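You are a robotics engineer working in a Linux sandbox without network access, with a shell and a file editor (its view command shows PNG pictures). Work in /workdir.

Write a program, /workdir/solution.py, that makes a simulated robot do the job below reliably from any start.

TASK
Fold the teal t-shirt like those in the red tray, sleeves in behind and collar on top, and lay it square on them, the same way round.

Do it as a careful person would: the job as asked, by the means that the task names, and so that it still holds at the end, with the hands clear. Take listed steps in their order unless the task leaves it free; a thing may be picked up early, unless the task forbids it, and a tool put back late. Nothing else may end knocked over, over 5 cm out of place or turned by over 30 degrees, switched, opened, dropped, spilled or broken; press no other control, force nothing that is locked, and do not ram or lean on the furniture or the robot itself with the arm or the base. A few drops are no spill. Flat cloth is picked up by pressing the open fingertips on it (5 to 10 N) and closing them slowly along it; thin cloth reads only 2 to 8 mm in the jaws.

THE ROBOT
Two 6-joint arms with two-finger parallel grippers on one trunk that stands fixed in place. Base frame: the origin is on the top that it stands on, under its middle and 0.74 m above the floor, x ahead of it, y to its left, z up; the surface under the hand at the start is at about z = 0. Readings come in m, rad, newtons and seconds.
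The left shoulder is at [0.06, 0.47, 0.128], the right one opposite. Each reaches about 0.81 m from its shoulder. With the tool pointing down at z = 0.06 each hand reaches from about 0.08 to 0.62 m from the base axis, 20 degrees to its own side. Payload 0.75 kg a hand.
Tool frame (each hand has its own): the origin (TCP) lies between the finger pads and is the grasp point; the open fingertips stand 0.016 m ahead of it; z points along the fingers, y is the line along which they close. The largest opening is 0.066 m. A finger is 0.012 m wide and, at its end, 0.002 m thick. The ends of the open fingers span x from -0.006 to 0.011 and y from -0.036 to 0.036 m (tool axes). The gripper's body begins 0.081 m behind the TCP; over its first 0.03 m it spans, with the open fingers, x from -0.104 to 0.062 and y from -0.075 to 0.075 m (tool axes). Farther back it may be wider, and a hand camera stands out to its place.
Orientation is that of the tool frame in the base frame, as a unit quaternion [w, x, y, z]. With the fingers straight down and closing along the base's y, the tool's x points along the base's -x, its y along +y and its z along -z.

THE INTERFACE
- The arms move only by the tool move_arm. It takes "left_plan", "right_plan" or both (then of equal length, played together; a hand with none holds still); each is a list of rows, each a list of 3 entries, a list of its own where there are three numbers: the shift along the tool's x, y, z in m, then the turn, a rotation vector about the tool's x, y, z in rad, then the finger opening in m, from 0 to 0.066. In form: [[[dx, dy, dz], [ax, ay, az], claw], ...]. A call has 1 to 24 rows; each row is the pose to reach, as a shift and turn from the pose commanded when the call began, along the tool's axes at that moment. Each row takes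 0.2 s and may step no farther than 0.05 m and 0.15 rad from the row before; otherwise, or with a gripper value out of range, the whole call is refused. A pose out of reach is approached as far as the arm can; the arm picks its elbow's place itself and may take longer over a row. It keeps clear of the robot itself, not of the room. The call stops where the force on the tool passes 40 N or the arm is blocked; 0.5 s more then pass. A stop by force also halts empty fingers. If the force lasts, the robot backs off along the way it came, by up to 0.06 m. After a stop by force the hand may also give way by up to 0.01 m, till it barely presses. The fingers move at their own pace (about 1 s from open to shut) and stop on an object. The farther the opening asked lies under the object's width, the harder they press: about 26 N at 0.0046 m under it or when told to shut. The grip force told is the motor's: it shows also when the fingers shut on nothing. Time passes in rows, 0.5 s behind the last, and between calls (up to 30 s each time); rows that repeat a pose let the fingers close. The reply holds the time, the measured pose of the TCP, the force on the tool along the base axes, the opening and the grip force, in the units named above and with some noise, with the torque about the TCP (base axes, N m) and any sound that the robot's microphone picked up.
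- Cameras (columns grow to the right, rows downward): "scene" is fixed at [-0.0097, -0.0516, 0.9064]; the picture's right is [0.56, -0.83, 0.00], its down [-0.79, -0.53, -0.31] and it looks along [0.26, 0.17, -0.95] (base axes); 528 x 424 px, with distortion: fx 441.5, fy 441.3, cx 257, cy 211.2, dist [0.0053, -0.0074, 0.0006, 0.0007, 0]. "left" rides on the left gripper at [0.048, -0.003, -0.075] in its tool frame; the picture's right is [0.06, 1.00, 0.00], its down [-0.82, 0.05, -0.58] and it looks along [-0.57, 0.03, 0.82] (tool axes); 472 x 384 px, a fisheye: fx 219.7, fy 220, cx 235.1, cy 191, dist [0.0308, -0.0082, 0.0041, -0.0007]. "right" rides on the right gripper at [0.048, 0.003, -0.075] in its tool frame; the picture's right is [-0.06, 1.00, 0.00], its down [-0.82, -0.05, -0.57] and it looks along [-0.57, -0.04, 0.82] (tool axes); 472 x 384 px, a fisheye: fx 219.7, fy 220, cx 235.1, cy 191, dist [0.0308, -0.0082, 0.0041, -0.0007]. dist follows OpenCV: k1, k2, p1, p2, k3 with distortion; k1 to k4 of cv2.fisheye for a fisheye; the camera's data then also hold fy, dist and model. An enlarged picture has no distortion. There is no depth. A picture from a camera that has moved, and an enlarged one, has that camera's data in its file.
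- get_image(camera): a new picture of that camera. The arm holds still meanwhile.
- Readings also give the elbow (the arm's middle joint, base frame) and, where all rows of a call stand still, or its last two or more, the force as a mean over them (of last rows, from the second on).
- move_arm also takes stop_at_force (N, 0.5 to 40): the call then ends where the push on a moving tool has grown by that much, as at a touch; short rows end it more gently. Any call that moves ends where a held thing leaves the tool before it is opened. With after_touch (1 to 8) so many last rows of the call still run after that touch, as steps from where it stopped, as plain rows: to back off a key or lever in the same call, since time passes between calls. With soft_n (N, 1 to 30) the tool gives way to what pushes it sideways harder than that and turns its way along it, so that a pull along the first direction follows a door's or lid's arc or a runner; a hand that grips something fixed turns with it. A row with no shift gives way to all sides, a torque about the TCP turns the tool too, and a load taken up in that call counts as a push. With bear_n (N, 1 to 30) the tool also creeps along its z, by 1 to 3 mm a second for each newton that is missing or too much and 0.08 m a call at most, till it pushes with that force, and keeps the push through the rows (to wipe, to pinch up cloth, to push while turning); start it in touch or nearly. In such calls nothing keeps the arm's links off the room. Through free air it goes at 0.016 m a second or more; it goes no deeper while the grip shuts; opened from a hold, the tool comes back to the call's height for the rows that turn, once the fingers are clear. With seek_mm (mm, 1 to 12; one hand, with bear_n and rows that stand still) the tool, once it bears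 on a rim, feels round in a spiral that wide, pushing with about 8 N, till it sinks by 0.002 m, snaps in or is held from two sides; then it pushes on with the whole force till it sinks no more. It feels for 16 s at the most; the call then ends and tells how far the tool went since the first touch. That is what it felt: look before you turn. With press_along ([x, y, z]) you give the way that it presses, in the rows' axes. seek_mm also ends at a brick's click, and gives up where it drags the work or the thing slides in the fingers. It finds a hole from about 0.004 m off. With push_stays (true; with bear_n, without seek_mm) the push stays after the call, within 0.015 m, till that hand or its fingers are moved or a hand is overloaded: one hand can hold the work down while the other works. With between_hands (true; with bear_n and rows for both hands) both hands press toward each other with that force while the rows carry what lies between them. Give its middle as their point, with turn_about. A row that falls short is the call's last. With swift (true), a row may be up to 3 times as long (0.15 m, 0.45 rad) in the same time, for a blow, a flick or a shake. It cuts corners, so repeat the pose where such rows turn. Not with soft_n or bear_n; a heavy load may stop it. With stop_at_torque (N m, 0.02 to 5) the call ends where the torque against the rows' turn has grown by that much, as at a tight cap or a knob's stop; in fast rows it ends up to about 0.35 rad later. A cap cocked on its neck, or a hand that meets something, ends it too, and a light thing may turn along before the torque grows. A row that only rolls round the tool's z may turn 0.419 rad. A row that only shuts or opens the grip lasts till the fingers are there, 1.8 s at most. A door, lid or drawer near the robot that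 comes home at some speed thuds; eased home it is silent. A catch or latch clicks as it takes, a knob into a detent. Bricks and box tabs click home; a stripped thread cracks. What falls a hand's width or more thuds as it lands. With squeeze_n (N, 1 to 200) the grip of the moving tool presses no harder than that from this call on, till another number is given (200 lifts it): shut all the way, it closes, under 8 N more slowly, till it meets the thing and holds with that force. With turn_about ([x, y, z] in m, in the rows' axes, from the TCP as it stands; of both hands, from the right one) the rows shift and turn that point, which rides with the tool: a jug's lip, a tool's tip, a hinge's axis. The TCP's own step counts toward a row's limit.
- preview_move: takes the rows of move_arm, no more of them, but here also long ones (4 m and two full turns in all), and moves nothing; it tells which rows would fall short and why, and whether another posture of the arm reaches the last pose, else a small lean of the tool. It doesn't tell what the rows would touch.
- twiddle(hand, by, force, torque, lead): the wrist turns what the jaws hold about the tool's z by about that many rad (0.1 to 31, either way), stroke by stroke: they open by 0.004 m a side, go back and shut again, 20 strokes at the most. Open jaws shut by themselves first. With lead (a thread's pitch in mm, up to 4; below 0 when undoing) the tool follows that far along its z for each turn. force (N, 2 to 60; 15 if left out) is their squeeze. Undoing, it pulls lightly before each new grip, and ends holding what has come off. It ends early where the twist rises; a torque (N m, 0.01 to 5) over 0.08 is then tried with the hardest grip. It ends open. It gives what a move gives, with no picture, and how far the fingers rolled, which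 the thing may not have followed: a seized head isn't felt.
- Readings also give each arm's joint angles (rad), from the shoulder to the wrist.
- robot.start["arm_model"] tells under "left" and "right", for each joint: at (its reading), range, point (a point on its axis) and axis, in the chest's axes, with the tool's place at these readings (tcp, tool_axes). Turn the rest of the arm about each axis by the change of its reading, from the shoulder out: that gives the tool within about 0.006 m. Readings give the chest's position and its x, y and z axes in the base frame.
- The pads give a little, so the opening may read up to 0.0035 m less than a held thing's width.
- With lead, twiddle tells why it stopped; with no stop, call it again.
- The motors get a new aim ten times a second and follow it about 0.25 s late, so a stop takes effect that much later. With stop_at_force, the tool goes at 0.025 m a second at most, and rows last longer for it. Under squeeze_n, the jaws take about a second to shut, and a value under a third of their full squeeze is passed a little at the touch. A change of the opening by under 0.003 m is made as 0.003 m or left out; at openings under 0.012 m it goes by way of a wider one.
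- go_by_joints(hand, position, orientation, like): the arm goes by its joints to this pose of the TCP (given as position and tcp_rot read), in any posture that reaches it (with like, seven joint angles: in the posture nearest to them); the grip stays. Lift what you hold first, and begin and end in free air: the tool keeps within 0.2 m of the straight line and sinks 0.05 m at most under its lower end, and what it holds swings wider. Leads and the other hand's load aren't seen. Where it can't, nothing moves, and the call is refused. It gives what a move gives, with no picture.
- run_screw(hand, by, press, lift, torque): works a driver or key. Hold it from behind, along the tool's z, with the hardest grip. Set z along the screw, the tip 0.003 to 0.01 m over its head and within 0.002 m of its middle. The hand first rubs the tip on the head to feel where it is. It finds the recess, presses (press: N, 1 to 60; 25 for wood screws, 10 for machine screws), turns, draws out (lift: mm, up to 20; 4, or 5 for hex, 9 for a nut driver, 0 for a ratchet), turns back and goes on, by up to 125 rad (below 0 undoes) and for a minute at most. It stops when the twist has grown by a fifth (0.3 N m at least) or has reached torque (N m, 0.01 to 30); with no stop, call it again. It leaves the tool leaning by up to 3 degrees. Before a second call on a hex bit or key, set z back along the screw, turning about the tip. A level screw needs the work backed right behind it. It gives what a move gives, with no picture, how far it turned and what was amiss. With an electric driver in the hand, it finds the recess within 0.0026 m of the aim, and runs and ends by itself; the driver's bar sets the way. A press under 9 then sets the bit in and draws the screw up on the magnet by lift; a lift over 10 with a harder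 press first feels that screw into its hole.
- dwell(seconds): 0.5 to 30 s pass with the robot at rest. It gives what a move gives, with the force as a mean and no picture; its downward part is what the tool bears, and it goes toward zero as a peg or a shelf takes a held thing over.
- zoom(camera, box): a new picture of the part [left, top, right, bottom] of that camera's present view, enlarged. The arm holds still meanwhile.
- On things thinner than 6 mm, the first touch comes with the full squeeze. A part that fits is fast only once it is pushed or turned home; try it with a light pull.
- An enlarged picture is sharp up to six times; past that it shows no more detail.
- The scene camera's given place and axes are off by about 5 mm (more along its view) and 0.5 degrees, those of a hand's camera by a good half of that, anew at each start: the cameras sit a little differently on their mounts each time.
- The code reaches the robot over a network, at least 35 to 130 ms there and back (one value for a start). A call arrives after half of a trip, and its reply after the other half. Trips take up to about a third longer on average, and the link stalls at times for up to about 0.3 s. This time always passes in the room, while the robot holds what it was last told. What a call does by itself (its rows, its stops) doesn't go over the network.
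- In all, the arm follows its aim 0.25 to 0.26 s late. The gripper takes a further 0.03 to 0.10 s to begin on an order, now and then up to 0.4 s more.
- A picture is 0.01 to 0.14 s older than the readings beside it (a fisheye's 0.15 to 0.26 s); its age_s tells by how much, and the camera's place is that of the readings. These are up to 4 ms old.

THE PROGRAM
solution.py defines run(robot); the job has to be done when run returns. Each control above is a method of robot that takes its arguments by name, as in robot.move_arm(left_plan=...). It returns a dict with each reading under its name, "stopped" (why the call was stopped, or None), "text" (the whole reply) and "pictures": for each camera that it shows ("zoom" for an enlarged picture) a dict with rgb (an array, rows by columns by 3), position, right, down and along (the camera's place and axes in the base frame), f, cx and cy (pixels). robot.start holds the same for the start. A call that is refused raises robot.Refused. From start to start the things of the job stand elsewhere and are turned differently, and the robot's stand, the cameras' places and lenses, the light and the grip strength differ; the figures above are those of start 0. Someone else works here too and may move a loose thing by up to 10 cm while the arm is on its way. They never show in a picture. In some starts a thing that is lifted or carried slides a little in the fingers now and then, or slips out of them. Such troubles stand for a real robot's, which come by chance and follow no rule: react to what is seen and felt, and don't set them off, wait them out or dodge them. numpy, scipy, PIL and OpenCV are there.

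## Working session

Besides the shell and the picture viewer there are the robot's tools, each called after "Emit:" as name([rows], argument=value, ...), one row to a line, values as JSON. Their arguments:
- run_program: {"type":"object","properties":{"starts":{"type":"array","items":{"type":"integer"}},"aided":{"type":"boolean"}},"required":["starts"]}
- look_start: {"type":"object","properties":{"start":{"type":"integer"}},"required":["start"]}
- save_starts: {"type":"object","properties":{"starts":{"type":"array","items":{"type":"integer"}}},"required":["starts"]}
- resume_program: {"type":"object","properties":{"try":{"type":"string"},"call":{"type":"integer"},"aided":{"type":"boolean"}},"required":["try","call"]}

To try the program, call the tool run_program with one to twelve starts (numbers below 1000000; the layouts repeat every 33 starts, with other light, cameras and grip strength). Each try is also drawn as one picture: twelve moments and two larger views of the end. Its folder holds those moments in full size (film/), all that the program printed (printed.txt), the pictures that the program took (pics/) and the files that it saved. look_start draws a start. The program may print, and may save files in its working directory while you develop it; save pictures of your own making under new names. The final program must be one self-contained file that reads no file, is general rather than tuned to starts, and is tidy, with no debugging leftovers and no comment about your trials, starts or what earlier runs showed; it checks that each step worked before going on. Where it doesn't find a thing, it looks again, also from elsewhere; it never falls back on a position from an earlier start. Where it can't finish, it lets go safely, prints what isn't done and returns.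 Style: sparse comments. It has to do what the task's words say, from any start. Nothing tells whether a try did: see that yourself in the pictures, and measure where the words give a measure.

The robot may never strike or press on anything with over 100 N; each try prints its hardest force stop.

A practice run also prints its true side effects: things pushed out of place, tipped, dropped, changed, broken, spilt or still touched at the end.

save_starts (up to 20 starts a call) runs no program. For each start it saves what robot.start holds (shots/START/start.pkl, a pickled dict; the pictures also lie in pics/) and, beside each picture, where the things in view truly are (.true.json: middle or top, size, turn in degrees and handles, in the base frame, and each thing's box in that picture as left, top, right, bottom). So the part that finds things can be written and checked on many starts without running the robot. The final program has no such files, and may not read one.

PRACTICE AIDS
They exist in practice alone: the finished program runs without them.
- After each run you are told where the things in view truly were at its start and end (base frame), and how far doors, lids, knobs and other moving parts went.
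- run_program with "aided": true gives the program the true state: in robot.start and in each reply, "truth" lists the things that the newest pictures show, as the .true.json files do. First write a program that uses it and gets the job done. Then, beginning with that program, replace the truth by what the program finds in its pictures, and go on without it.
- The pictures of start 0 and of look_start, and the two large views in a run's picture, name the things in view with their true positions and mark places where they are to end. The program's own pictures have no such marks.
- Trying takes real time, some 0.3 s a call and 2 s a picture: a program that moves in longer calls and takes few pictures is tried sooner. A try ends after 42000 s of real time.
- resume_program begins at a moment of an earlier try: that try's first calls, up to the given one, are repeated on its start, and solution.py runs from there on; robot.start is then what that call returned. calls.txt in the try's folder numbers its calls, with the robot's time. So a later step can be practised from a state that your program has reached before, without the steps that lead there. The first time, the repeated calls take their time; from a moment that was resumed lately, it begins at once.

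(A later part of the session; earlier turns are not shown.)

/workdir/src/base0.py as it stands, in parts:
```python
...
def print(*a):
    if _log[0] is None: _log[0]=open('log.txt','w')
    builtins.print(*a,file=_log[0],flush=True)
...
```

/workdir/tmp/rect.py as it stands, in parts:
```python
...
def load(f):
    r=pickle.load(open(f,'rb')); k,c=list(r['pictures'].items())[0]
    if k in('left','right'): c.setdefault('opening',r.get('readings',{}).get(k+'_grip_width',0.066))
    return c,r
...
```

```bash
cd /workdir; cat src/vision.py src/tray.py
```

```text
CELL = 0.002
GRID_START = np.array([-0.1, -0.64])
GRID = GRID_START + CELL * np.stack(np.meshgrid(np.arange(440), np.arange(640), indexing="ij"), axis=-1)

# Half of the shirt's outline from the hem's middle to the neck: across, then up.
PATTERN = np.array([[0, 0], [0.158, 0], [0.159, 0.255], [0.204, 0.252], [0.245, 0.336],
                    [0.128, 0.397], [0.06, 0.424], [0.05, 0.436], [0.025, 0.427], [0, 0.425]])
HALF, LENGTH = PATTERN[1, 0], PATTERN[-1, 1]
CORNERS = np.array([[1, 1], [1, -1], [-1, -1], [-1, 1]]) / 2


class Frame:
    """A place and direction on the table, with coordinates across (to the left) and up."""

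    def __init__(self, origin, turn):
        self.origin, self.turn = np.asarray(origin, float), turn
        self.up, self.across = along(turn), along(turn + np.pi / 2)

    def point(self, p):
        return self.origin + np.asarray(p, float) @ np.array([self.across, self.up])

    def local(self, p):
        return (np.asarray(p, float) - self.origin) @ np.array([self.across, self.up]).T


def pixels(picture, points):
    d = points - picture["position"]
    x, y, z = d @ picture["right"], d @ picture["down"], d @ picture["along"]
    k = picture.get("dist")
    if picture.get("model") == "fisheye":
        r = np.hypot(x, y) + 1e-9
        t = np.arctan2(r, z)
        scale = np.where(t < 1.1, t * np.polyval([*k[3::-1], 1], t * t) / r, 1e3)
    else:
        scale = 1 / np.maximum(z, 1e-3)
        if k is not None:
            scale = scale * np.polyval([k[1], k[0], 1], np.minimum((x * x + y * y) * scale ** 2, 1))
    return ((picture["cx"] + picture["f"] * x * scale).astype(np.float32),
            (picture["cy"] + picture.get("fy", picture["f"]) * y * scale).astype(np.float32))


def project(picture, layer, points, height):
    u, v = pixels(picture, np.concatenate([points, np.full(points.shape[:-1] + (1,), height)], axis=-1))
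    return cv2.remap(layer.astype(np.float32), u, v, cv2.INTER_LINEAR)


def opened(mask, size):
    return cv2.morphologyEx(mask.astype(np.uint8), cv2.MORPH_OPEN, np.ones((size, size))) > 0


def grown(mask, size):
    return cv2.dilate(mask.astype(np.uint8), cv2.getStructuringElement(cv2.MORPH_ELLIPSE, (size, size))) > 0


def fingers(picture):
    """Where the fingers lie in a hand's picture."""
    rows, columns = np.indices(picture["rgb"].shape[:2])
    if "opening" not in picture:
        return rows < 0
    outward = np.abs(columns - picture["cx"]) - 1170 * picture["opening"]
    return (rows > picture["cy"] - 60 + 0.2 * outward) & (outward > 0.12 * (rows - picture["cy"]) - 6)


def colours(picture):
    """Masks of the picture: teal, red, yellow, and what the robot's own dark parts don't hide."""
    if "masks" not in picture:
        r, g, b = np.moveaxis(np.log(cv2.GaussianBlur(picture["rgb"].astype(np.float32), (0, 0), 0.8) + 4), -1, 0)
        cool, blue = g - r, b - g
        teal = opened((cool > 0.15) & (cool - blue > 0.2) & (blue > -0.25) & (g > np.log(24)), 2)
        hidden = opened(~teal & (g < np.log(125)) & ((cool + blue > -0.16) | (g < np.log(22))), 5)
        picture["masks"] = {"teal": teal, "seen": (teal | ~grown(hidden, 5)) & ~fingers(picture),
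                            "red": opened((cool - 0.8 * blue < -0.18) & (blue > -0.25), 2),
                            "yellow": opened((blue < -0.35) & (cool > 0.05 + 0.3 * blue), 2)}
    return picture["masks"]


def signs(picture, points, height, colour="teal"):
    """Over points at a height: 1 where the colour is, -1 where it isn't, 0 where that isn't seen."""
    masks = colours(picture)
    return project(picture, masks["seen"] * (2.0 * masks[colour] - 1), points, height)


def sample(raster, points):
    index = (np.asarray(points) - GRID_START) / CELL
    return ndimage.map_coordinates(raster, np.moveaxis(index, -1, 0), order=1, mode="nearest")


def largest(mask):
    labels, count = ndimage.label(mask)
    return labels == 1 + np.argmax(np.bincount(labels.ravel(), minlength=2)[1:]) if count else mask


def shift_to_match(raster, picture, spot, height, spread, limit):
    """How far the picture shows the raster's teal shape around spot shifted; None if they don't agree."""
    inner, outer = int(2.2 * spread / CELL), int(limit / CELL)
    steps = np.arange(-inner - outer, inner + outer + 1) * CELL
    offsets = np.stack(np.meshgrid(steps, steps, indexing="ij"), axis=-1)
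    middle = offsets[outer:-outer, outer:-outer]
    wanted = (sample(raster, spot + middle) * np.exp(-(middle ** 2).sum(-1) / (2 * spread ** 2))).astype(np.float32)
    seen = signs(picture, spot + offsets, height)
    overlap = cv2.matchTemplate(np.abs(seen), np.abs(wanted), cv2.TM_CCORR) / np.abs(wanted).sum()
    agreement = cv2.matchTemplate(seen, wanted, cv2.TM_CCORR) / np.abs(wanted).sum() / (overlap + 0.01)
    shifts = offsets[inner:-inner, inner:-inner]
    best = np.unravel_index(np.argmax(agreement - 0.06 * (shifts ** 2).sum(-1) / limit ** 2), agreement.shape)
    log('  aim', spot, shifts[best], round(float(agreement[best]), 2), round(float(overlap[best]), 2))  #DEV
    if overlap[best] < 0.15:
        return np.zeros(2)
    return shifts[best] if agreement[best] > 0.55 else None


def turned(picture, turn):
    rot = Rotation.from_rotvec(turn)
    return dict(picture, **{axis: rot.apply(picture[axis]) for axis in ("right", "down", "along")})


class View:
    """The table from above, put together from pictures."""

    def __init__(self, picture, height=0.004):
        self.height, self.pictures = height, [picture]
        self.teal = signs(picture, GRID, height)
        self.trace()

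    def add(self, picture):
        """Fills unseen parts from a hand's picture, whose aim is first matched to what is known."""
        border = grown(self.shape, 31) & grown(~self.shape, 31) & (np.abs(self.teal) > 0.9)
        if border.sum() > 300:
            points, known = GRID[border][None, ::5], self.teal[border][::5]
            masks = colours(picture)
            layer = masks["seen"] * (2.0 * masks["teal"] - 1)
            turn = np.zeros(3)
            for blur in (8, 2):
                soft, seen = (cv2.GaussianBlur(m.astype(np.float32), (0, 0), blur) for m in (layer, masks["seen"]))

                def mismatch(t):
                    camera = turned(picture, t)
                    cover = project(camera, seen, points, self.height)[0]
                    return (t @ t - project(camera, soft, points, self.height)[0] @ known / (cover.sum() + 20))

                turn = minimize(mismatch, turn, method="Nelder-Mead", options={
                    "initial_simplex": turn + np.r_[np.zeros((1, 3)), np.eye(3) * blur * 0.005],
                    "xatol": 1e-3, "fatol": 1e-3}).x
            picture = turned(picture, turn)
        self.pictures.append(picture)
        self.teal = np.clip(self.teal + 2 * (1 - np.abs(self.teal)) * signs(picture, GRID, self.height), -1, 1)
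        self.trace()

    def trace(self):
        self.shape = ndimage.binary_fill_holes(largest(opened(self.teal > 0.05, 2)))
        self.cloth = GRID[self.shape]
        self.area = len(self.cloth) * CELL ** 2
        unseen = opened(~self.shape & (self.teal > -0.5), 3)
        self.sign = np.where(self.shape, 1, np.where(unseen, 0, -1)).astype(np.float32)
        rim = self.shape & grown(~self.shape, 3)
        self.cut = GRID[rim & grown(unseen, 5)]
        self.outline = GRID[rim]
        mask = self.shape.astype(np.uint8)
        self.depth = CELL * np.where(self.shape, cv2.distanceTransform(mask, cv2.DIST_L2, 5) - 0.5,
                                     0.5 - cv2.distanceTransform(1 - mask, cv2.DIST_L2, 5))

    def layer(self, pick):
        """pick(picture) over the table, from the first picture that sees each place."""
        out, todo = np.zeros(self.shape.shape, np.float32), np.ones(self.shape.shape, bool)
        for picture in self.pictures:
            here = todo & (project(picture, colours(picture)["seen"], GRID, self.height) > 0.9)
            out[here] = project(picture, pick(picture), GRID, self.height)[here]
            todo &= ~here
        return out

    def edge(self, start, direction):
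        """Where the way from start along direction leaves the cloth."""
        way = start + np.arange(0, 0.5, 0.001)[:, None] * direction
        return way[np.argmax(sample(self.depth, way) < 0)]


def stitches(corners, pitch=0.008):
    """Points along a half outline and its mirror image."""
    points = np.concatenate([np.linspace(a, b, int(np.linalg.norm(b - a) / pitch) + 1, endpoint=False)
                             for a, b in zip(corners[:-1], corners[1:])])
    return np.r_[points, points * [-1, 1]]


HEM_PART = stitches(np.r_[PATTERN[:2], [[HALF, 0.17]]])
TOP_PART = stitches(PATTERN[5:])


def misfit(view, frame, points):
    return np.abs(sample(view.depth, frame.point(points)))


def fit(view, frame, points):
    found = least_squares(lambda q: sample(view.depth, Frame(q[:2], q[2]).point(points)),
                          [*frame.origin, frame.turn], loss="cauchy", f_scale=0.003,
                          x_scale=[0.01, 0.01, 0.05], max_nfev=25)
    return Frame(found.x[:2], found.x[2])


def follow(old, frame, new, guess):
    """Where the frame on the old view's cloth lies in the new view, and the share of the outline that bears it out."""
    points = new.outline[sample(1.0 * grown(new.sign == 0, 9), new.outline) == 0]

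    def moved(q):
        return Frame(guess.point(q[:2]), guess.turn + q[2])

    def misses(q):
        return np.r_[sample(old.depth, frame.point(moved(q).local(points))), q * [0.5, 0.5, 0.05]]

    q = np.zeros(3)
    for scale in (0.008, 0.003):
        q = least_squares(misses, q, loss="cauchy", f_scale=scale, x_scale=[0.01, 0.01, 0.1], max_nfev=20).x
    return moved(q), np.sum(np.abs(misses(q)[:-3]) < 0.004) / len(old.outline)


def find_hem(view):
    """The shirt's frame from its hem and sides, and the share of them that the outline shows."""
    contour = max(cv2.findContours(view.shape.astype(np.uint8), cv2.RETR_EXTERNAL, cv2.CHAIN_APPROX_NONE)[0], key=len)
    corners = GRID_START + CELL * cv2.approxPolyDP(cv2.convexHull(contour), 0.006 / CELL, True)[:, 0, ::-1]
    middle = view.cloth.mean(axis=0)
    guesses = []
    for a in corners:
        for b in corners:
            frame = Frame((a + b) / 2, angle(b - a) - np.pi / 2)
            if abs(np.linalg.norm(b - a) - 2 * HALF) < 0.06 and frame.local(middle)[1] > 0:
                guesses.append((np.minimum(misfit(view, frame, HEM_PART), 0.03).mean(), frame))
    best = None, 0.0
    for _, frame in sorted(guesses, key=lambda guess: guess[0])[:4]:
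        frame = fit(view, frame, HEM_PART)
        share = np.mean(np.exp(-(misfit(view, frame, HEM_PART) / 0.012) ** 2))
        if share > best[1]:
            best = frame, share
    return best


def find_ends(view):
    """The two points of the outline that lie farthest apart."""
    hull = cv2.convexHull(view.outline.astype(np.float32))[:, 0].astype(float)
    far = np.linalg.norm(hull[:, None] - hull, axis=-1)
    return hull[list(np.unravel_index(np.argmax(far), far.shape))]


def find_sleeves(view, frame):
    return [view.outline[np.argmax(frame.local(view.outline) @ [side, 0.3])] for side in (1, -1)]


def find_corners(view, frame):
    """The corner that hung lowest before the cloth was laid along the frame, and the point farthest from it."""
    low = view.outline[np.argmin(view.outline @ frame.up)]
    return low, view.outline[np.argmax(np.linalg.norm(view.outline - low, axis=1))]


def nearest(points, p):
    return points[np.argmin(np.linalg.norm(points - p, axis=1))]


def beyond(frame, size, points):
    """How far the points lie outside the rectangle of that size around the frame's origin."""
    return (np.abs(frame.local(points)) - np.asarray(size) / 2).max(axis=-1)


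def rectangle(outline, turn):
    """The rectangle that most of the outline follows: its middle's frame, and its width and length."""
    span = np.percentile(Frame((0, 0), turn).local(outline), [5, 95], axis=0)
    guess = [*Frame((0, 0), turn).point(span.mean(axis=0)), turn, *(span[1] - span[0])]
    q = least_squares(lambda q: beyond(Frame(q[:2], q[2]), q[3:], outline), guess, loss="soft_l1",
                      f_scale=0.004, x_scale=[0.01, 0.01, 0.05, 0.01, 0.01], max_nfev=40).x
    return Frame(q[:2], q[2]), q[3:]


TRAY, RIM = np.array([0.245, 0.29]), 0.012
PILE, PILE_TOP = np.array([0.189, 0.225]), 0.046


def rim_points(picture):
    """The tray's outer edge, where the picture shows it against the table."""
    red = signs(picture, GRID, RIM, "red")
    shape = largest(grown(opened(red > 0.05, 2), 45)) & (red > 0.05)
    if shape.sum() < 100:
        return np.zeros((0, 2))
    hull = cv2.convexHull(np.argwhere(shape)[:, ::-1].astype(np.int32))
    inside = cv2.fillConvexPoly(np.zeros(shape.shape, np.uint8), hull, 1) > 0
    cloth = (signs(picture, GRID, RIM, "yellow") > 0) | (signs(picture, GRID, RIM) > 0)
    clear = ~shape & grown(~inside, 5) & (red < -0.05) & ~grown(cloth, 3)
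    return GRID[shape & grown(clear, 3) & ~grown(opened(np.abs(red) < 0.05, 2), 7)]


def adjusted(picture, error):
    """The picture with its camera's usual errors of turn and place applied so many times."""
    turn = (0.05 if "opening" in picture else 0.009) * error[:3]
    return dict(turned(picture, turn), position=picture["position"] + 0.005 * error[3:])


def fit_tray(pictures):
    """The tray's frame (either way round), the first picture put right, and the rim's share that it shows."""
    rims = [rim_points(picture) for picture in pictures]
    if len(rims[0]) < 100:
        return None, pictures[0], 0.0
    axes = [np.array([picture[axis] for axis in ("right", "down", "along")]) for picture in pictures]
    rays = [(np.c_[rim, np.full(len(rim), RIM)] - picture["position"]) @ axis.T
            for rim, picture, axis in zip(rims, pictures, axes)]

    def gaps(q, i):
        camera = adjusted(pictures[i], q[3 + 6 * i:9 + 6 * i])
        ray = rays[i] @ np.array([camera[axis] for axis in ("right", "down", "along")])
        points = camera["position"][:2] + ray[:, :2] * (RIM - camera["position"][2]) / ray[:, 2:]
        return beyond(Frame(q[:2], q[2]), TRAY - CELL, points)

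    def solve(q, reach):
        def misses(q):
            rim = [np.arctan(gaps(q, i) / reach) * min(reach, 0.01) / 0.003 for i in range(len(q) // 6)]
            return np.concatenate(rim + [q[3:]])
        return least_squares(misses, q, x_scale=np.r_[0.01, 0.01, 0.05, np.ones(len(q) - 3)], max_nfev=30)

    boxes = [cv2.minAreaRect(rim.astype(np.float32)) for rim in rims if len(rim) >= 100]
    guesses = [np.r_[middle, np.radians(turn + quarter), np.zeros(6)] for middle, _, turn in boxes for quarter in (0, 90)]
    fits = [solve(np.r_[solve(q, 0.01).x, np.zeros(6)], 0.015) for q in guesses]
    q = solve(min(fits, key=lambda found: found.cost).x, 0.003).x
    share = np.sum(np.abs(gaps(q, 0)) < 0.003) * CELL / (1.8 * TRAY.sum())
    log('  tray', q[:2], np.degrees(q[2]).round(1), q[3:], [len(rim) for rim in rims], round(share, 2))  #DEV
    return Frame(q[:2], q[2]), adjusted(pictures[0], q[3:9]), share


def tray_in(picture, guess):
    """The tray's frame as this one picture shows it."""
    rim = rim_points(picture)
    q = least_squares(lambda q: np.r_[beyond(Frame(q[:2], q[2]), TRAY - CELL, rim), 0.3 * (q[:2] - guess.origin)],
                      [*guess.origin, guess.turn], loss="soft_l1", f_scale=0.002, x_scale=[0.01, 0.01, 0.05]).x
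    return Frame(q[:2], q[2])


def pile_in(picture, guess):
    """The frame of the pile's top shirt, or that of the tray if the picture doesn't show all of that shirt."""
    tray = tray_in(picture, guess)
    yellow = (signs(picture, GRID, PILE_TOP - 0.004, "yellow") > 0.05) & (beyond(tray, TRAY, GRID) < 0.01)
    shape = ndimage.binary_fill_holes(largest(opened(yellow, 3)))
    if not shape.any():
        return tray
    top, size = rectangle(GRID[shape & grown(~shape, 3)], tray.turn)
    return top if np.abs(size + 0.02 - PILE).max() < 0.013 else tray


def creases(picture, frame, height, reach=0.13):
    """Points in the frame, and how much darker each is than its surroundings."""
    steps = np.arange(-reach, reach, CELL)
    points = np.stack(np.meshgrid(steps, steps, indexing="ij"), axis=-1)
    light = project(picture, np.log(picture["rgb"].sum(axis=-1) + 12.0), frame.point(points), height)
    light = cv2.GaussianBlur(light, (0, 0), 0.8)
    return points, cv2.morphologyEx(light, cv2.MORPH_BLACKHAT, cv2.getStructuringElement(cv2.MORPH_ELLIPSE, (9, 9)))


def neckline(picture, frame, height):
    """How clearly a front neckline shows at the frame's upper end."""
    points, dark = creases(picture, frame, height)
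    turns = np.linspace(-1.15, 1.15, 21)
    best = 0.0
    for across in np.arange(-0.024, 0.025, 0.002):
        for up in np.arange(0.07, 0.115, 0.002):
            arc = np.c_[across + 0.056 * np.sin(turns), up - 0.058 * np.cos(turns)]
            line = ndimage.map_coordinates(dark, ((arc - points[0, 0]) / CELL).T, order=1)
            best = max(best, np.mean(np.sort(line)[:15]))
    return best
```

```bash
cd /workdir; cat src/hands.py; cat tmp/t_grip.py; cat tmp/fake.py; ls
```

```text
SIDE = {"left": 1, "right": -1}
PARK = {"left": (0.25, 0.48, 0.2), "right": (0.25, -0.52, 0.2)}
LOOKOUTS = np.array([[0.34, 0.3], [0.25, -0.25], [0.36, 0.0], [0.42, -0.3], [0.2, 0.15]])


class Setback(Exception):
    """A step went wrong, and the work has to begin again."""


class Missed(Setback):
    """The fingers did not get the cloth, and the step can be tried again."""


def nearer(p):
    return "left" if p[1] > 0 else "right"


class Hands(Arms):
    doubted = False

    def picture(self, camera):
        reply = self.robot.get_image(camera=camera)
        picture = dict(reply["pictures"][camera])
        if camera in HANDS:
            picture["opening"] = self.width(camera)
        keep(self, dict(reply, pictures={camera: picture}), camera)  #DEV
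        return picture

    def go(self, ways, step=0.047):
        if not self.move(ways, step):
            raise Setback("an arm was stopped on its way")

    def rise(self, hand, height):
        return at(self.aim[hand], max(self.aim[hand][2], height)), None, None

    def park(self, hands=HANDS):
        for hand in self.astray & set(hands):
            self.astray.discard(hand)
            self.move({hand: [self.rise(hand, 0.22)]})
            self.reset(hand, PARK[hand], upright(0))
        ways = {}
        for hand in hands:
            if np.linalg.norm(self.aim[hand] - PARK[hand]) > 0.02:
                # A stretched arm sheds its lean early, or its wrist would pass through the straight.
                stretched = np.linalg.norm(self.aim[hand][:2] - SHOULDER[hand][:2]) > 0.6
                ways[hand] = [(self.rise(hand, 0.13)[0], upright(yaw_of(self.rot[hand])) if stretched else None, None),
                              (PARK[hand], upright(0), None)]
        if ways and self.move(ways):
            # Rows add up from the last command, so one that fell short would leave a lasting error.
            for hand in ways:
                self.reset(hand, PARK[hand], upright(0))

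    def peer(self, spot, height=0.3):
        """A picture from the nearer hand's camera, looking down on spot past the fingers."""
        hand = nearer(spot)
        self.park([other for other in HANDS if other != hand])
        yaw = heading(hand, spot)
        place = at(spot - 0.01 * along(yaw), height)
        rot = reaching(hand, place, upright(yaw))
        place[:2] -= height * rot[:2, 2] / -rot[2, 2] * 0.6
        self.move({hand: [self.rise(hand, 0.15), (place, upright(yaw), 0.066)]})
        return self.picture(hand)

    def survey(self, height):
        """The whole shirt from above; the hands' cameras add what the scene camera doesn't show."""
        self.park()
        view, lookouts = View(self.picture("scene"), height), list(LOOKOUTS)
        while view.area < 0.003:
            if not lookouts:
                raise Setback("the teal shirt was not found")
            view = View(self.peer(lookouts.pop(0)), height)
        for _ in range(3):
            if len(view.cut) < 8:
                break
            spot = nearest(view.cut, view.cut.mean(axis=0))
            view.add(self.peer(spot + 0.03 * unit(spot - view.cloth.mean(axis=0))))
        return view

    def pinch(self, view, spots, opening, floor=0.0, clear=0.08, lean=0.0, tilt=(0, 0, 0)):
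        """Pinches the cloth at each hand's (spot, closing line); gives how far the hands saw the spots shifted."""
        rots = {hand: pinch_pose(hand, *spots[hand], lean, tilt) for hand in spots}
        if any(rot is None for rot in rots.values()):
            raise Missed("the cloth is out of reach")
        self.park([hand for hand in HANDS if hand not in spots])
        tips = {hand: spots[hand][0] for hand in spots}

        def tcp(hand, height):
            return at(tips[hand], floor + height) - rots[hand] @ TIP

        def press(hands):
            give = {hand: min(0.008, 10 / stiffness(hand, tips[hand])) for hand in hands}
            self.move({hand: [(tcp(hand, 0.012), None, None), (tcp(hand, 0.003 - give[hand]), None, None)]
                       for hand in hands}, step=0.015)
            eased = {}
            for hand in hands:
                held, force = self.place(hand)[2] - self.aim[hand][2], np.linalg.norm(self.force(hand))
                if force > 25 and held > 0:
                    eased[hand] = held * (1 - 13 / force)
                elif not -0.0015 < held - give[hand] < 8 / stiffness(hand, tips[hand]):
                    eased[hand] = held - give[hand] - 0.001
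            if eased:
                self.move({hand: [(self.aim[hand] + [0, 0, rise], None, None)] for hand, rise in eased.items()})
            self.grip(hands, 0.0)

        if not self.move({hand: [self.rise(hand, floor + clear + 0.02), (tcp(hand, clear), rots[hand], opening),
                                 (tcp(hand, 0.022 + 2 * (view.height - floor)), None, None)] for hand in spots}):
            raise Missed("an arm was stopped on its way to the cloth")
        shifts = {hand: shift_to_match(view.sign, self.picture(hand), tips[hand], view.height, 0.022, 0.036)
                  for hand in spots}
        self.doubted = not self.doubted and any(shift is None for shift in shifts.values())
        if self.doubted:
            raise Missed("the cloth is not where it was seen")
        for hand in spots:
            shifts[hand] = np.zeros(2) if shifts[hand] is None else shifts[hand]
            # The soft joints trail sideways as they did on the way, and give outward under the press.
            out, lag = along(heading(hand, tips[hand])), (self.place(hand) - self.aim[hand])[:2]
            tips[hand] = tips[hand] + shifts[hand] - 0.6 * (lag - out * (lag @ out)) - 0.004 * out
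        press(spots)
        empty = [hand for hand in spots if not self.holding([hand])]
        if empty:
            self.move({hand: [(tcp(hand, 0.02), rots[hand], None)] for hand in empty})
            self.grip(empty, min(opening + 0.008, 0.066))
            for hand in empty:
                around = view.cloth - spots[hand][0]
                tips[hand] = tips[hand] + 0.008 * unit(around[np.linalg.norm(around, axis=1) < 0.035].sum(axis=0))
            press(empty)
        if not self.holding(spots):
            raise Missed("the fingers shut on nothing")
        log('  got', *[self.reached(hand) - spots[hand][0] - shifts[hand] for hand in spots])  #DEV
        return np.mean(list(shifts.values()), axis=0)

    def holding(self, hands):
        return all(self.width(hand) > 0.0008 and self.reading[hand + "_grip_force"] > 4 for hand in hands)

    def tip(self, hand):
        return self.aim[hand] + self.rot[hand] @ TIP

    def reached(self, hand):
        return (self.place(hand) + self.facing(hand) @ TIP)[:2]

    def gap(self):
        return np.linalg.norm(self.reached("left") - self.reached("right"))

    def carry(self, ways, step=0.047):
        """Moves the fingertips through (place, orientation); tells whether they got there with the cloth."""
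        rows = {}
        for hand, way in ways.items():
            rot, rows[hand] = self.rot[hand], []
            for place, turn in way:
                rot = rot if turn is None else turn
                rows[hand].append((place - reaching(hand, place - rot @ TIP, rot) @ TIP, rot, None))
        return self.move(rows, step) and self.holding(ways)

    def grasp_line(self):
        """The direction in which the two hands' line faces, and each hand's yaw against it."""
        facing = angle(self.tip("left") - self.tip("right")) - np.pi / 2
        return wrap(facing), {hand: yaw_of(self.rot[hand]) - facing for hand in HANDS}

    def tow(self, gap, yaws, way, lean=0.0, step=0.047):
        """Carries the cloth with the hands a gap apart through (middle, height, facing, tilt)."""
        ways = {hand: [] for hand in HANDS}
        for hand in HANDS:
            ahead = heading(hand, self.aim[hand])
            yaw = ahead + wrap(self.grasp_line()[0] + yaws[hand] - ahead) - self.grasp_line()[0]
            for middle, height, facing, tilt in way:
                across = along(facing + np.pi / 2)
                place = middle + SIDE[hand] * gap / 2 * across
                ahead = heading(hand, place)
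                rot = upright(np.clip(facing + yaw, ahead - 2.3, ahead + 2.3), lean)
                ways[hand].append((at(place, height), spin(tilt * at(across, 0)) @ rot))
        if not self.carry(ways, step):
            raise Setback("the cloth slipped or an arm was stopped")

    def release(self, hands, opening=0.024, back=0.04, lift=0.0):
        """Opens the fingers and draws them out of the cloth."""
        self.grip(hands, opening)
        self.move({hand: [(self.aim[hand] + [0, 0, lift] - back * self.rot[hand][:, 2], None, None)]
                   for hand in hands}, step=0.025)
import re,glob,sys,numpy as np
E=[]
for d in sorted(glob.glob('/workdir/runs/'+sys.argv[1])):
    L=[l for l in open(d+'/log.txt') if l.startswith(('  mv','    P','  rim'))]
    for i,l in enumerate(L):
        if l.startswith('  rim') and i+12<=len(L) and L[i+2].startswith('    P'):
            P=[x for x in L[i-1:i+13] if x.startswith('    P')]
            if len(P)<7: continue
            c=[np.array(eval(re.search(r'P (\[.*?\])',x)[1])) for x in P]; yaw=[float(re.search(r'\] (-?[\d.]+) ',x)[1]) for x in P]
            ye=[eval(re.search(r'(\(\[.*?\))',x)[1]) for x in P]
            t=np.radians(yaw[0]+90); up=np.array([np.cos(t),np.sin(t),0]); m=float(l.split()[-1])
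            e=1000*(c[3]-c[0])@up; E.append(e)
            g=[re.search(r'g([\d.]+/\d+)',x)[1] for x in (L[i+5],L[i+7])]
            print(d[-3:],'rim %+.0f'%(1000*m),'tray moved at grip %+.0f'%e,'yellow z',max(y[2] for y in ye),'shift',np.array(ye[-1][0])-ye[0][0],'asked',round(np.degrees(float(l.split()[-3]))),'turned',(yaw[-1]-yaw[0]+180)%360-180,g,'z',re.search(r', ([\d.]+)\] e',L[i+5])[1])
print(np.mean(E),np.std(E))
# kinematic stand-in: checks code paths and row limits only
import sys,pickle,json,numpy as np,os,cv2,time
from scipy.spatial.transform import Rotation as Rot
class Refused(Exception): pass
PAT=np.array([[0,0],[0.158,0],[0.159,0.255],[0.204,0.252],[0.245,0.336],[0.128,0.397],[0.06,0.424],[0.05,0.436],[0.025,0.427],[0,0.425]]); PAT=np.r_[PAT,PAT[::-1]*[-1,1]]
_g=np.stack(np.meshgrid(np.arange(-.25,.25,.0015),np.arange(0,.44,.0015)),-1).reshape(-1,2)
MAT=_g[[cv2.pointPolygonTest(PAT.astype(np.float32),tuple(map(float,p)),False)>=0 for p in _g]]
def rays(c):
    h,w=c['rgb'].shape[:2]; u,v=np.meshgrid(np.arange(w),np.arange(h)); x=(u-c['cx'])/c['f']; y=(v-c['cy'])/c['f']
    if c.get('model')=='fisheye':
        r=np.hypot(x,y)+1e-9; t=r/(1+0.025*r*r); return np.stack([np.sin(t)*x/r,np.sin(t)*y/r,np.cos(t)],-1)
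    return np.stack([x,y,1+0*x],-1)
class Fake:
    Refused=Refused
    def __init__(s,n):
        s.start=pickle.load(open(f'/workdir/shots/{n}/start.pkl','rb')); T=s.start['truth']=json.load(open(f'/workdir/shots/{n}/pics/000_scene.true.json'))['things']; s.r=dict(s.start)
        if len(T)<4: T+=[dict(T[1],name='red tray')]
        s.pile=[t for t in T if 'yellow' in t['name']][0]; a,b=np.array(T[0]['own_corners'])[2:,:2]; d=(b-a)/np.linalg.norm(b-a); n_=np.array([-d[1],d[0]])
        m=_g-[0,.22]; m=m[abs(m[:,0])/.125+abs(m[:,1])/.11<1]; s.P=(a+b)/2+m[:,:1]*d+m[:,1:]*n_; s.z=0.004; s.held={}; s.top=0; s.cam={}; s.sun=None; s.flipped=a[1]<b[1]
        for h in('left','right'):
            c=s.start['pictures'][h]; R=s.R(h); s.cam[h]=(R.inv().apply(c['position']-s.r[h+'_position']),R.inv().apply([c['right'],c['down'],c['along']]))
        s.short=[]
    def R(s,h): q=s.r[h+'_tcp_rot']; return Rot.from_quat(list(q[1:])+[q[0]])
    def tip(s,h): return np.array(s.r[h+'_position'])+s.R(h).apply([0,0,.016])
    def move_arm(s,left_plan=None,right_plan=None,**kw):
        r=dict(s.r); k=3 if kw.get('swift') else 1; let={}
        for h,pl in (('left',left_plan),('right',right_plan)):
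            if pl is None: continue
            assert 1<=len(pl)<=24
            R=s.R(h); p0=np.zeros(3); R0=Rot.identity(); P0=np.array(r[h+'_position'])
            for d,a,g in pl:
                assert np.linalg.norm(np.array(d)-p0)<=0.05*k,(d,p0); assert (R0.inv()*Rot.from_rotvec(a)).magnitude()<=0.15*k; assert 0<=g<=0.066
                p0=np.array(d); R0=Rot.from_rotvec(a); p=P0+R.apply(p0)
                w=p-0.2*(R*R0).apply([0,0,1])-[0.06,0.47*(1 if h=='left' else -1),0.128]
                if not 0.14<np.linalg.norm(w)<0.595: s.short.append((h,np.round(p,2).tolist()))
                X=(R*R0).apply([0,1,0]); off=(np.arctan2(X[1],X[0])-np.pi/2-np.arctan2(w[1],w[0])+np.pi)%(2*np.pi)-np.pi; s.roll=max(getattr(s,'roll',(0,)),(round(abs(off),2),h,np.round(p,2).tolist(),round(r['time_s'])))
                F=(R*R0).apply([0,0,1]); fl=np.hypot(w[0],w[1]); fa=np.linalg.norm(w); ri=np.arctan2(w[2],fl)+np.arccos(min(1,(.306**2+fa**2-.09)/(2*.306*fa))); el=.306*np.r_[w[:2]/fl*np.cos(ri),np.sin(ri)]; be=np.arccos(min(1,(w-el)@F/np.linalg.norm(w-el)))
                if be<getattr(s,'bend',(9,))[0]: s.bend=(round(be,2),h,np.round(p,2).tolist(),round(r['time_s']))
                if h in s.held: s.top=max(s.top,p[2])
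            r[h+'_position']=list(p); q=(R*R0).as_quat(); r[h+'_tcp_rot']=[q[3],*q[:3]]; r[h+'_grip_width']=max(g,0.004); r[h+'_grip_force']=15*(g==0); n=len(pl)
            s.r=r
            if g==0 and h not in s.held: s.held[h]=(s.tip(h)[:2],s.R(h)); s.top=0
            if g>0.01 and h in s.held: let[h]=s.held.pop(h)
        if let: s.lay(let)
        r['time_s']+=n*0.2+0.6+(2 if 'squeeze_n' in kw else 0); s.r=r; return r
    def lay(s,let):
        a=np.mean([p for p,_ in let.values()],0); b=np.mean([s.tip(h)[:2] for h in let],0); h0=list(let)[0]
        t=np.radians(s.pile['yaw']); A=np.array([[np.cos(t),np.sin(t)],[-np.sin(t),np.cos(t)]]); c=np.array(s.pile['centre'][:2])
        if len(let)==1 and abs((abs((a-c)@A.T)-[.1225,.145]).max())<.012:
            w=(s.R(h0)*let[h0][1].inv()).as_rotvec()[2]; M=np.array([[np.cos(w),np.sin(w)],[-np.sin(w),np.cos(w)]])
            if s.z>.05: s.P=b+(s.P-a)@M
            for t in s.start['truth'][1:]: t['centre']=[*map(float,b+(np.array(t['centre'][:2])-a)@M),0]; t['yaw']+=np.degrees(w)
        elif len(let)==1:
            d=(b-a)/np.linalg.norm(b-a); t=(s.P-(a+b)/2)@d; w=(s.P-a)@[d[1],-d[0]]; s.P=s.P-2*(np.minimum(t,0)*((abs(w)<.13)|(a[0]>.3)))[:,None]*d
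        elif len(let)==2 and s.tip(h0)[2]>0.055:
            m=_g[(abs(_g[:,0])<.095)&(_g[:,1]<.23)]-[0.004,.11]; s.P=c+m@A; s.z=0.06
        elif len(let)==2 and s.top>0.28:
            v=s.tip('left')[:2]-s.tip('right')[:2]; v/=np.linalg.norm(v); u=np.array([v[1],-v[0]]); m=MAT.copy(); sun=None
            if s.top<0.45:
                m[:,1]=-abs(m[:,1]-.3)+.01; m[:,0]*=(.8 if abs(u[1])>.8 else 1); sun=None; s.flipped=s.flipped and abs(u[1])<.8
            elif abs(u[1])>.8: u=-u*np.sign(u[1]*c[1]); s.flipped=False; m=m[m[:,1]<.25]
            else: u=u*np.sign(.33-b[0]); m[:,1]-=0.008; sun=np.array([0,.29]) if s.flipped else None
            s.P=b+m[:,:1]*v+m[:,1:]*u; s.sun=None if sun is None else b+sun[1]*u
        elif np.linalg.norm(b-a)>0.02:
            d=(b-a)/np.linalg.norm(b-a)
            if d[0]<-.8: s.P=s.P-.12*d; a=a-.12*d
            t=(s.P-(a+b)/2)@d; s.P=s.P-2*np.minimum(t,0)[:,None]*d
    def render(s,c):
        D=rays(c)@np.array([c['right'],c['down'],c['along']]); im=np.zeros(D.shape,np.uint8); im[:]=(190,150,110)
        hit=lambda z:(c['position']+D*((z-c['position'][2])/np.minimum(D[...,2],-1e-3))[...,None])[...,:2]
        t=np.radians(s.pile['yaw']); A=np.array([[np.cos(t),np.sin(t)],[-np.sin(t),np.cos(t)]])
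        for z,w,l,col in((.012,.245,.29,(160,80,75)),(.044,.189,.229,(220,190,70))):
            im[(abs((hit(z)-s.pile['centre'][:2])@A.T)<[w/2,l/2]).all(-1)]=col
        q=(hit(.044)-s.pile['centre'][:2])@A.T; im[(abs(np.hypot(q[...,0],q[...,1]-.102)-.057)<.003)&(q[...,1]<.1)]=(180,150,50)
        P=s.P+([.12,0] if len(s.held)==2 and s.tip('left')[0]>.45 and s.tip('left')[2]>.15 else 0); M=np.zeros((600,800),np.uint8); I=np.clip(np.round((P+[.2,.8])/.002).astype(int),0,[599,799]); M[I[:,0],I[:,1]]=1; M=cv2.morphologyEx(M,cv2.MORPH_CLOSE,np.ones((3,3)))
        I=np.clip(np.round((hit(s.z)+[.2,.8])/.002),0,[599,799]).astype(int); im[M[I[...,0],I[...,1]]>0]=(80,160,160)
        if s.sun is not None: im[np.linalg.norm(hit(s.z)-s.sun,axis=-1)<0.015]=(230,220,120)
        return dict(c,rgb=im)
    def get_image(s,camera):
        c=dict(s.start['pictures'][camera]); c.pop('masks',None)
        if camera!='scene':
            R=s.R(camera); c['position']=s.r[camera+'_position']+R.apply(s.cam[camera][0]); c['right'],c['down'],c['along']=R.apply(s.cam[camera][1])
        return {'stopped':None,'text':'','pictures':{camera:s.render(c)},'truth':s.start['truth']}
    def zoom(s,camera,box): r=s.get_image(camera); r['pictures']['zoom']=r['pictures'].pop(camera); return r
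    def go_by_joints(s,hand,position,orientation,like): s.r=dict(s.r,**{hand+'_position':position,hand+'_tcp_rot':orientation}); return s.r
    def dwell(s,seconds): return s.r
if __name__=='__main__':
    sys.path.insert(0,'/workdir'); import solution,shutil
    for n in sys.argv[1:]:
        shutil.rmtree(f'/tmp/fk/{n}',ignore_errors=True); os.makedirs(f'/tmp/fk/{n}'); os.chdir(f'/tmp/fk/{n}')
        if hasattr(solution,'_D'): solution._D.update(f=None,n=0,calls=0)
        f=Fake(int(n)); solution.run(f); print(n,'ok',round(f.r['time_s']),'short:',f.short[:2],len(f.short),'roll',f.roll,'bend',f.bend)
build.sh
exp
old
pics
runs
shots
solution.py
src
start0
tmp
```

```bash
cd /workdir; python3 - <<'E'
import pickle,json,numpy as np
s=pickle.load(open('shots/0/start.pkl','rb'))
m=s['arm_model']['left']
print({k:v for k,v in m.items() if k!='joints'} if isinstance(m,dict) else m)
for j in m['joints']: print(j)
for n in range(33):
    T=json.load(open(f'shots/{n}/pics/000_scene.true.json'))['things']
    g=lambda n:([t for t in T if n in t['name']]+[None])[0]
    tr=g('tray') or g('yellow'); ye=g('yellow'); wh=g('white')
    t=np.radians(tr['yaw']+90); up=np.array([np.cos(t),np.sin(t)]); ac=np.array([-up[1],up[0]]); c=np.array(tr['centre'][:2])
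    sh=np.array([.06,.47*np.sign(c[1])])
    d=[np.linalg.norm(c+.142*up+s*.08*ac-sh) for s in(1,-1)]
    print(n,c,round(tr['yaw']+90),np.round(d,3),np.round(1000*np.array([ac,up])@(np.array(ye['centre'][:2])-c)), ye['yaw']-tr['yaw'])
E
python3 tmp/t_grip.py '023_*'
```

```text
{'at': [0.39706, -0.13282, 0.0, 1.61373, -0.00122, 1.67499, 0.39427], 'range': [[-3.05433, 3.05433], [-1.81514, 1.22173], [0.0, 0.0], [0.03491, 3.10669], [-3.05433, 3.05433], [-1.8326, 2.19911], [-3.05433, 3.05433]], 'point': [[0.06, 0.47, -0.048], [0.06, 0.47, 0.0], [0.06, 0.47, 0.0], [0.0778, 0.4625, 0.3053], [0.2615, 0.3855, 0.3232], [0.3533, 0.347, 0.3322], [0.352, 0.3477, 0.2274]], 'axis': [[0.0, 0.0, -1.0], [0.3867, 0.9222, 0.0], [0.0, 0.0, 0.0], [0.3867, 0.9222, 0.0], [-0.9185, 0.3852, -0.0897], [0.3866, 0.9222, 0.0011], [0.0128, -0.0066, 0.9999]], 'slides': [False, False, False, False, False, False, False], 'tcp': [0.3509, 0.3483, 0.1325], 'tool_axes': [[-0.9999, 0.0019, 0.012], [0.002, 1.0, 0.0066], [-0.012, 0.0066, -0.9999]]}
345 rim -9 tray moved at grip -2 yellow z 0.091 shift [1 7] asked 17 turned 15.0 ['3.8/23', '3.8/23'] z 0.02
345 rim -9 tray moved at grip -3 yellow z 0.035 shift [ 0 -3] asked 66 turned 59.0 ['3.8/23', '4.1/23'] z 0.02
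345 rim -2 tray moved at grip +1 yellow z 0.046 shift [-3  0] asked 66 turned 56.0 ['3.8/23', '5.2/23'] z 0.02
345 rim +0 tray moved at grip -1 yellow z 0.036 shift [0 0] asked 43 turned 40.0 ['3.8/23', '3.8/23'] z 0.02
363 rim +0 tray moved at grip +5 yellow z 0.035 shift [2 0] asked -17 turned -13.0 ['3.8/29', '3.8/30'] z 0.02
363 rim +1 tray moved at grip +1 yellow z 0.038 shift [ 0 -2] asked -66 turned -59.0 ['3.8/30', '4.1/29'] z 0.02
363 rim -4 tray moved at grip -8 yellow z 0.035 shift [ 3 -7] asked -66 turned -60.0 ['4.1/29', '3.8/29'] z 0.021
363 rim -1 tray moved at grip -4 yellow z 0.035 shift [0 1] asked -45 turned -40.0 ['3.8/30', '3.8/29'] z 0.02
363 rim +5 tray moved at grip -1 yellow z 0.035 shift [0 0] asked -1 turned 4.0 ['4.1/30', '3.8/29'] z 0.02
378 rim -2 tray moved at grip -5 yellow z 0.095 shift [ 3 14] asked 17 turned 16.0 ['3.7/32', '3.7/33'] z 0.02
378 rim -3 tray moved at grip -4 yellow z 0.035 shift [-4 -3] asked 66 turned 60.0 ['3.7/33', '3.8/32'] z 0.021
378 rim -4 tray moved at grip +4 yellow z 0.035 shift [0 0] asked 66 turned 64.0 ['3.7/32', '3.8/32'] z 0.02
378 rim -8 tray moved at grip +0 yellow z 0.044 shift [ 1 -1] asked 34 turned 31.0 ['3.8/32', '3.7/32'] z 0.02
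396 rim -1 tray moved at grip -2 yellow z 0.035 shift [ 2 -2] asked -17 turned -13.0 ['3.9/25', '3.9/25'] z 0.02
396 rim +3 tray moved at grip -5 yellow z 0.035 shift [ 1 -4] asked -66 turned -57.0 ['4.3/25', '4.7/25'] z 0.02
396 rim -11 tray moved at grip -3 yellow z 0.035 shift [ 1 -1] asked -66 turned -57.0 ['4.3/25', '4.7/25'] z 0.021
396 rim -8 tray moved at grip +0 yellow z 0.035 shift [0 1] asked -49 turned -43.0 ['3.9/25', '3.9/26'] z 0.02
396 rim -1 tray moved at grip -1 yellow z 0.035 shift [-1  0] asked -2 turned 2.0 ['3.9/25', '3.9/25'] z 0.02
403 rim +1 tray moved at grip -2 yellow z 0.038 shift [ 0 -2] asked 17 turned 17.0 ['4.1/33', '4.1/33'] z 0.02
403 rim -7 tray moved at grip -0 yellow z 0.035 shift [0 1] asked 66 turned 62.0 ['3.7/34', '4.1/33'] z 0.02
403 rim -1 tray moved at grip +2 yellow z 0.035 shift [1 0] asked 66 turned 63.0 ['3.7/32', '4.1/33'] z 0.02
403 rim -3 tray moved at grip +0 yellow z 0.035 shift [0 0] asked 31 turned 30.0 ['3.7/33', '3.7/33'] z 0.02
411 rim -6 tray moved at grip +3 yellow z 0.035 shift [1 0] asked 17 turned 16.0 ['3.7/33', '3.7/33'] z 0.02
411 rim -6 tray moved at grip -1 yellow z 0.035 shift [-1  0] asked 66 turned 61.0 ['3.7/33', '3.8/33'] z 0.02
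411 rim -6 tray moved at grip -1 yellow z 0.035 shift [1 0] asked 66 turned 62.0 ['3.7/33', '3.7/34'] z 0.02
411 rim -5 tray moved at grip -1 yellow z 0.035 shift [0 0] asked 33 turned 32.0 ['3.7/33', '3.7/33'] z 0.02
-1.0992755583774332 2.7852480275059093Traceback (most recent call last):
  File "<stdin>", line 5, in <module>
KeyError: 'joints'
```

```bash
cd /workdir; python3 - <<'E'
import pickle,json,numpy as np
for n in range(33):
    T=json.load(open(f'shots/{n}/pics/000_scene.true.json'))['things']
    g=lambda n:([t for t in T if n in t['name']]+[None])[0]
    tr=g('tray') or g('yellow'); ye=g('yellow'); wh=g('white')
    t=np.radians(tr['yaw']+90); up=np.array([np.cos(t),np.sin(t)]); ac=np.array([-up[1],up[0]]); c=np.array(tr['centre'][:2])
    sh=np.array([.06,.47*np.sign(c[1])])
    d=[np.linalg.norm(c+.142*up+s*.08*ac-sh) for s in(1,-1)]
    print(n,c,round(tr['yaw']+90),np.round(d,3),np.round(1000*np.array([ac,up])@(np.array(ye['centre'][:2])-c)), round(ye['yaw']-tr['yaw']))
E
```

```text
0 [ 0.16  -0.234] -8 [0.388 0.267] [-4.  3.] 1
1 [0.333 0.276] 183 [0.312 0.176] [-3.  3.] 1
2 [0.316 0.333] 170 [0.217 0.134] [-2.  3.] 1
3 [0.354 0.288] 197 [0.351 0.199] [-3.  3.] 2
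4 [0.393 0.218] 183 [0.392 0.259] [-3.  3.] 1
5 [0.362 0.263] 186 [0.346 0.209] [-3.  3.] 1
6 [0.367 0.327] 194 [0.317 0.18 ] [-3.  2.] 2
7 [ 0.186 -0.215] 12 [0.44  0.349] [-3.  3.] 1
8 [0.413 0.307] 182 [0.327 0.226] [-3.  3.] 1
9 [0.358 0.31 ] 183 [0.295 0.175] [-3.  3.] 1
10 [0.418 0.265] 174 [0.341 0.251] [-3.  2.] 1
11 [0.338 0.266] 175 [0.301 0.182] [-3.  2.] 2
12 [0.411 0.231] 184 [0.393 0.265] [-3.  3.] 1
13 [0.424 0.279] 165 [0.31  0.259] [-2.  3.] 1
14 [0.384 0.352] 173 [0.25  0.194] [-4.  3.] 1
15 [ 0.182 -0.217] 11 [0.435 0.342] [-4.  2.] 1
16 [0.394 0.199] 177 [0.392 0.269] [-3.  2.] 2
17 [0.321 0.3  ] 176 [0.266 0.149] [-3.  3.] 1
18 [0.341 0.333] 175 [0.244 0.153] [-3.  3.] 1
19 [0.367 0.286] 190 [0.34  0.201] [-3.  2.] 2
20 [0.418 0.297] 205 [0.403 0.253] [-3.  3.] 2
21 [0.355 0.318] 186 [0.295 0.17 ] [-3.  4.] 2
22 [0.36  0.235] 190 [0.381 0.233] [-3.  4.] 2
23 [0.341 0.392] 199 [0.264 0.13 ] [-3.  3.] 1
24 [0.356 0.231] 158 [0.293 0.224] [-3.  3.] 1
25 [0.416 0.248] 175 [0.356 0.257] [-3.  2.] 1
26 [0.312 0.328] 208 [0.324 0.164] [-4.  3.] 1
27 [0.28  0.251] 184 [0.32  0.166] [-3.  3.] 1
28 [0.426 0.372] 156 [0.233 0.271] [-3.  3.] 1
29 [0.378 0.358] 187 [0.28  0.175] [-2.  3.] 1
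30 [0.355 0.325] 209 [0.353 0.195] [-3.  3.] 1
31 [0.411 0.331] 192 [0.336 0.215] [-3.  3.] 2
32 [0.317 0.286] 164 [0.243 0.158] [-3.  3.] 1
```

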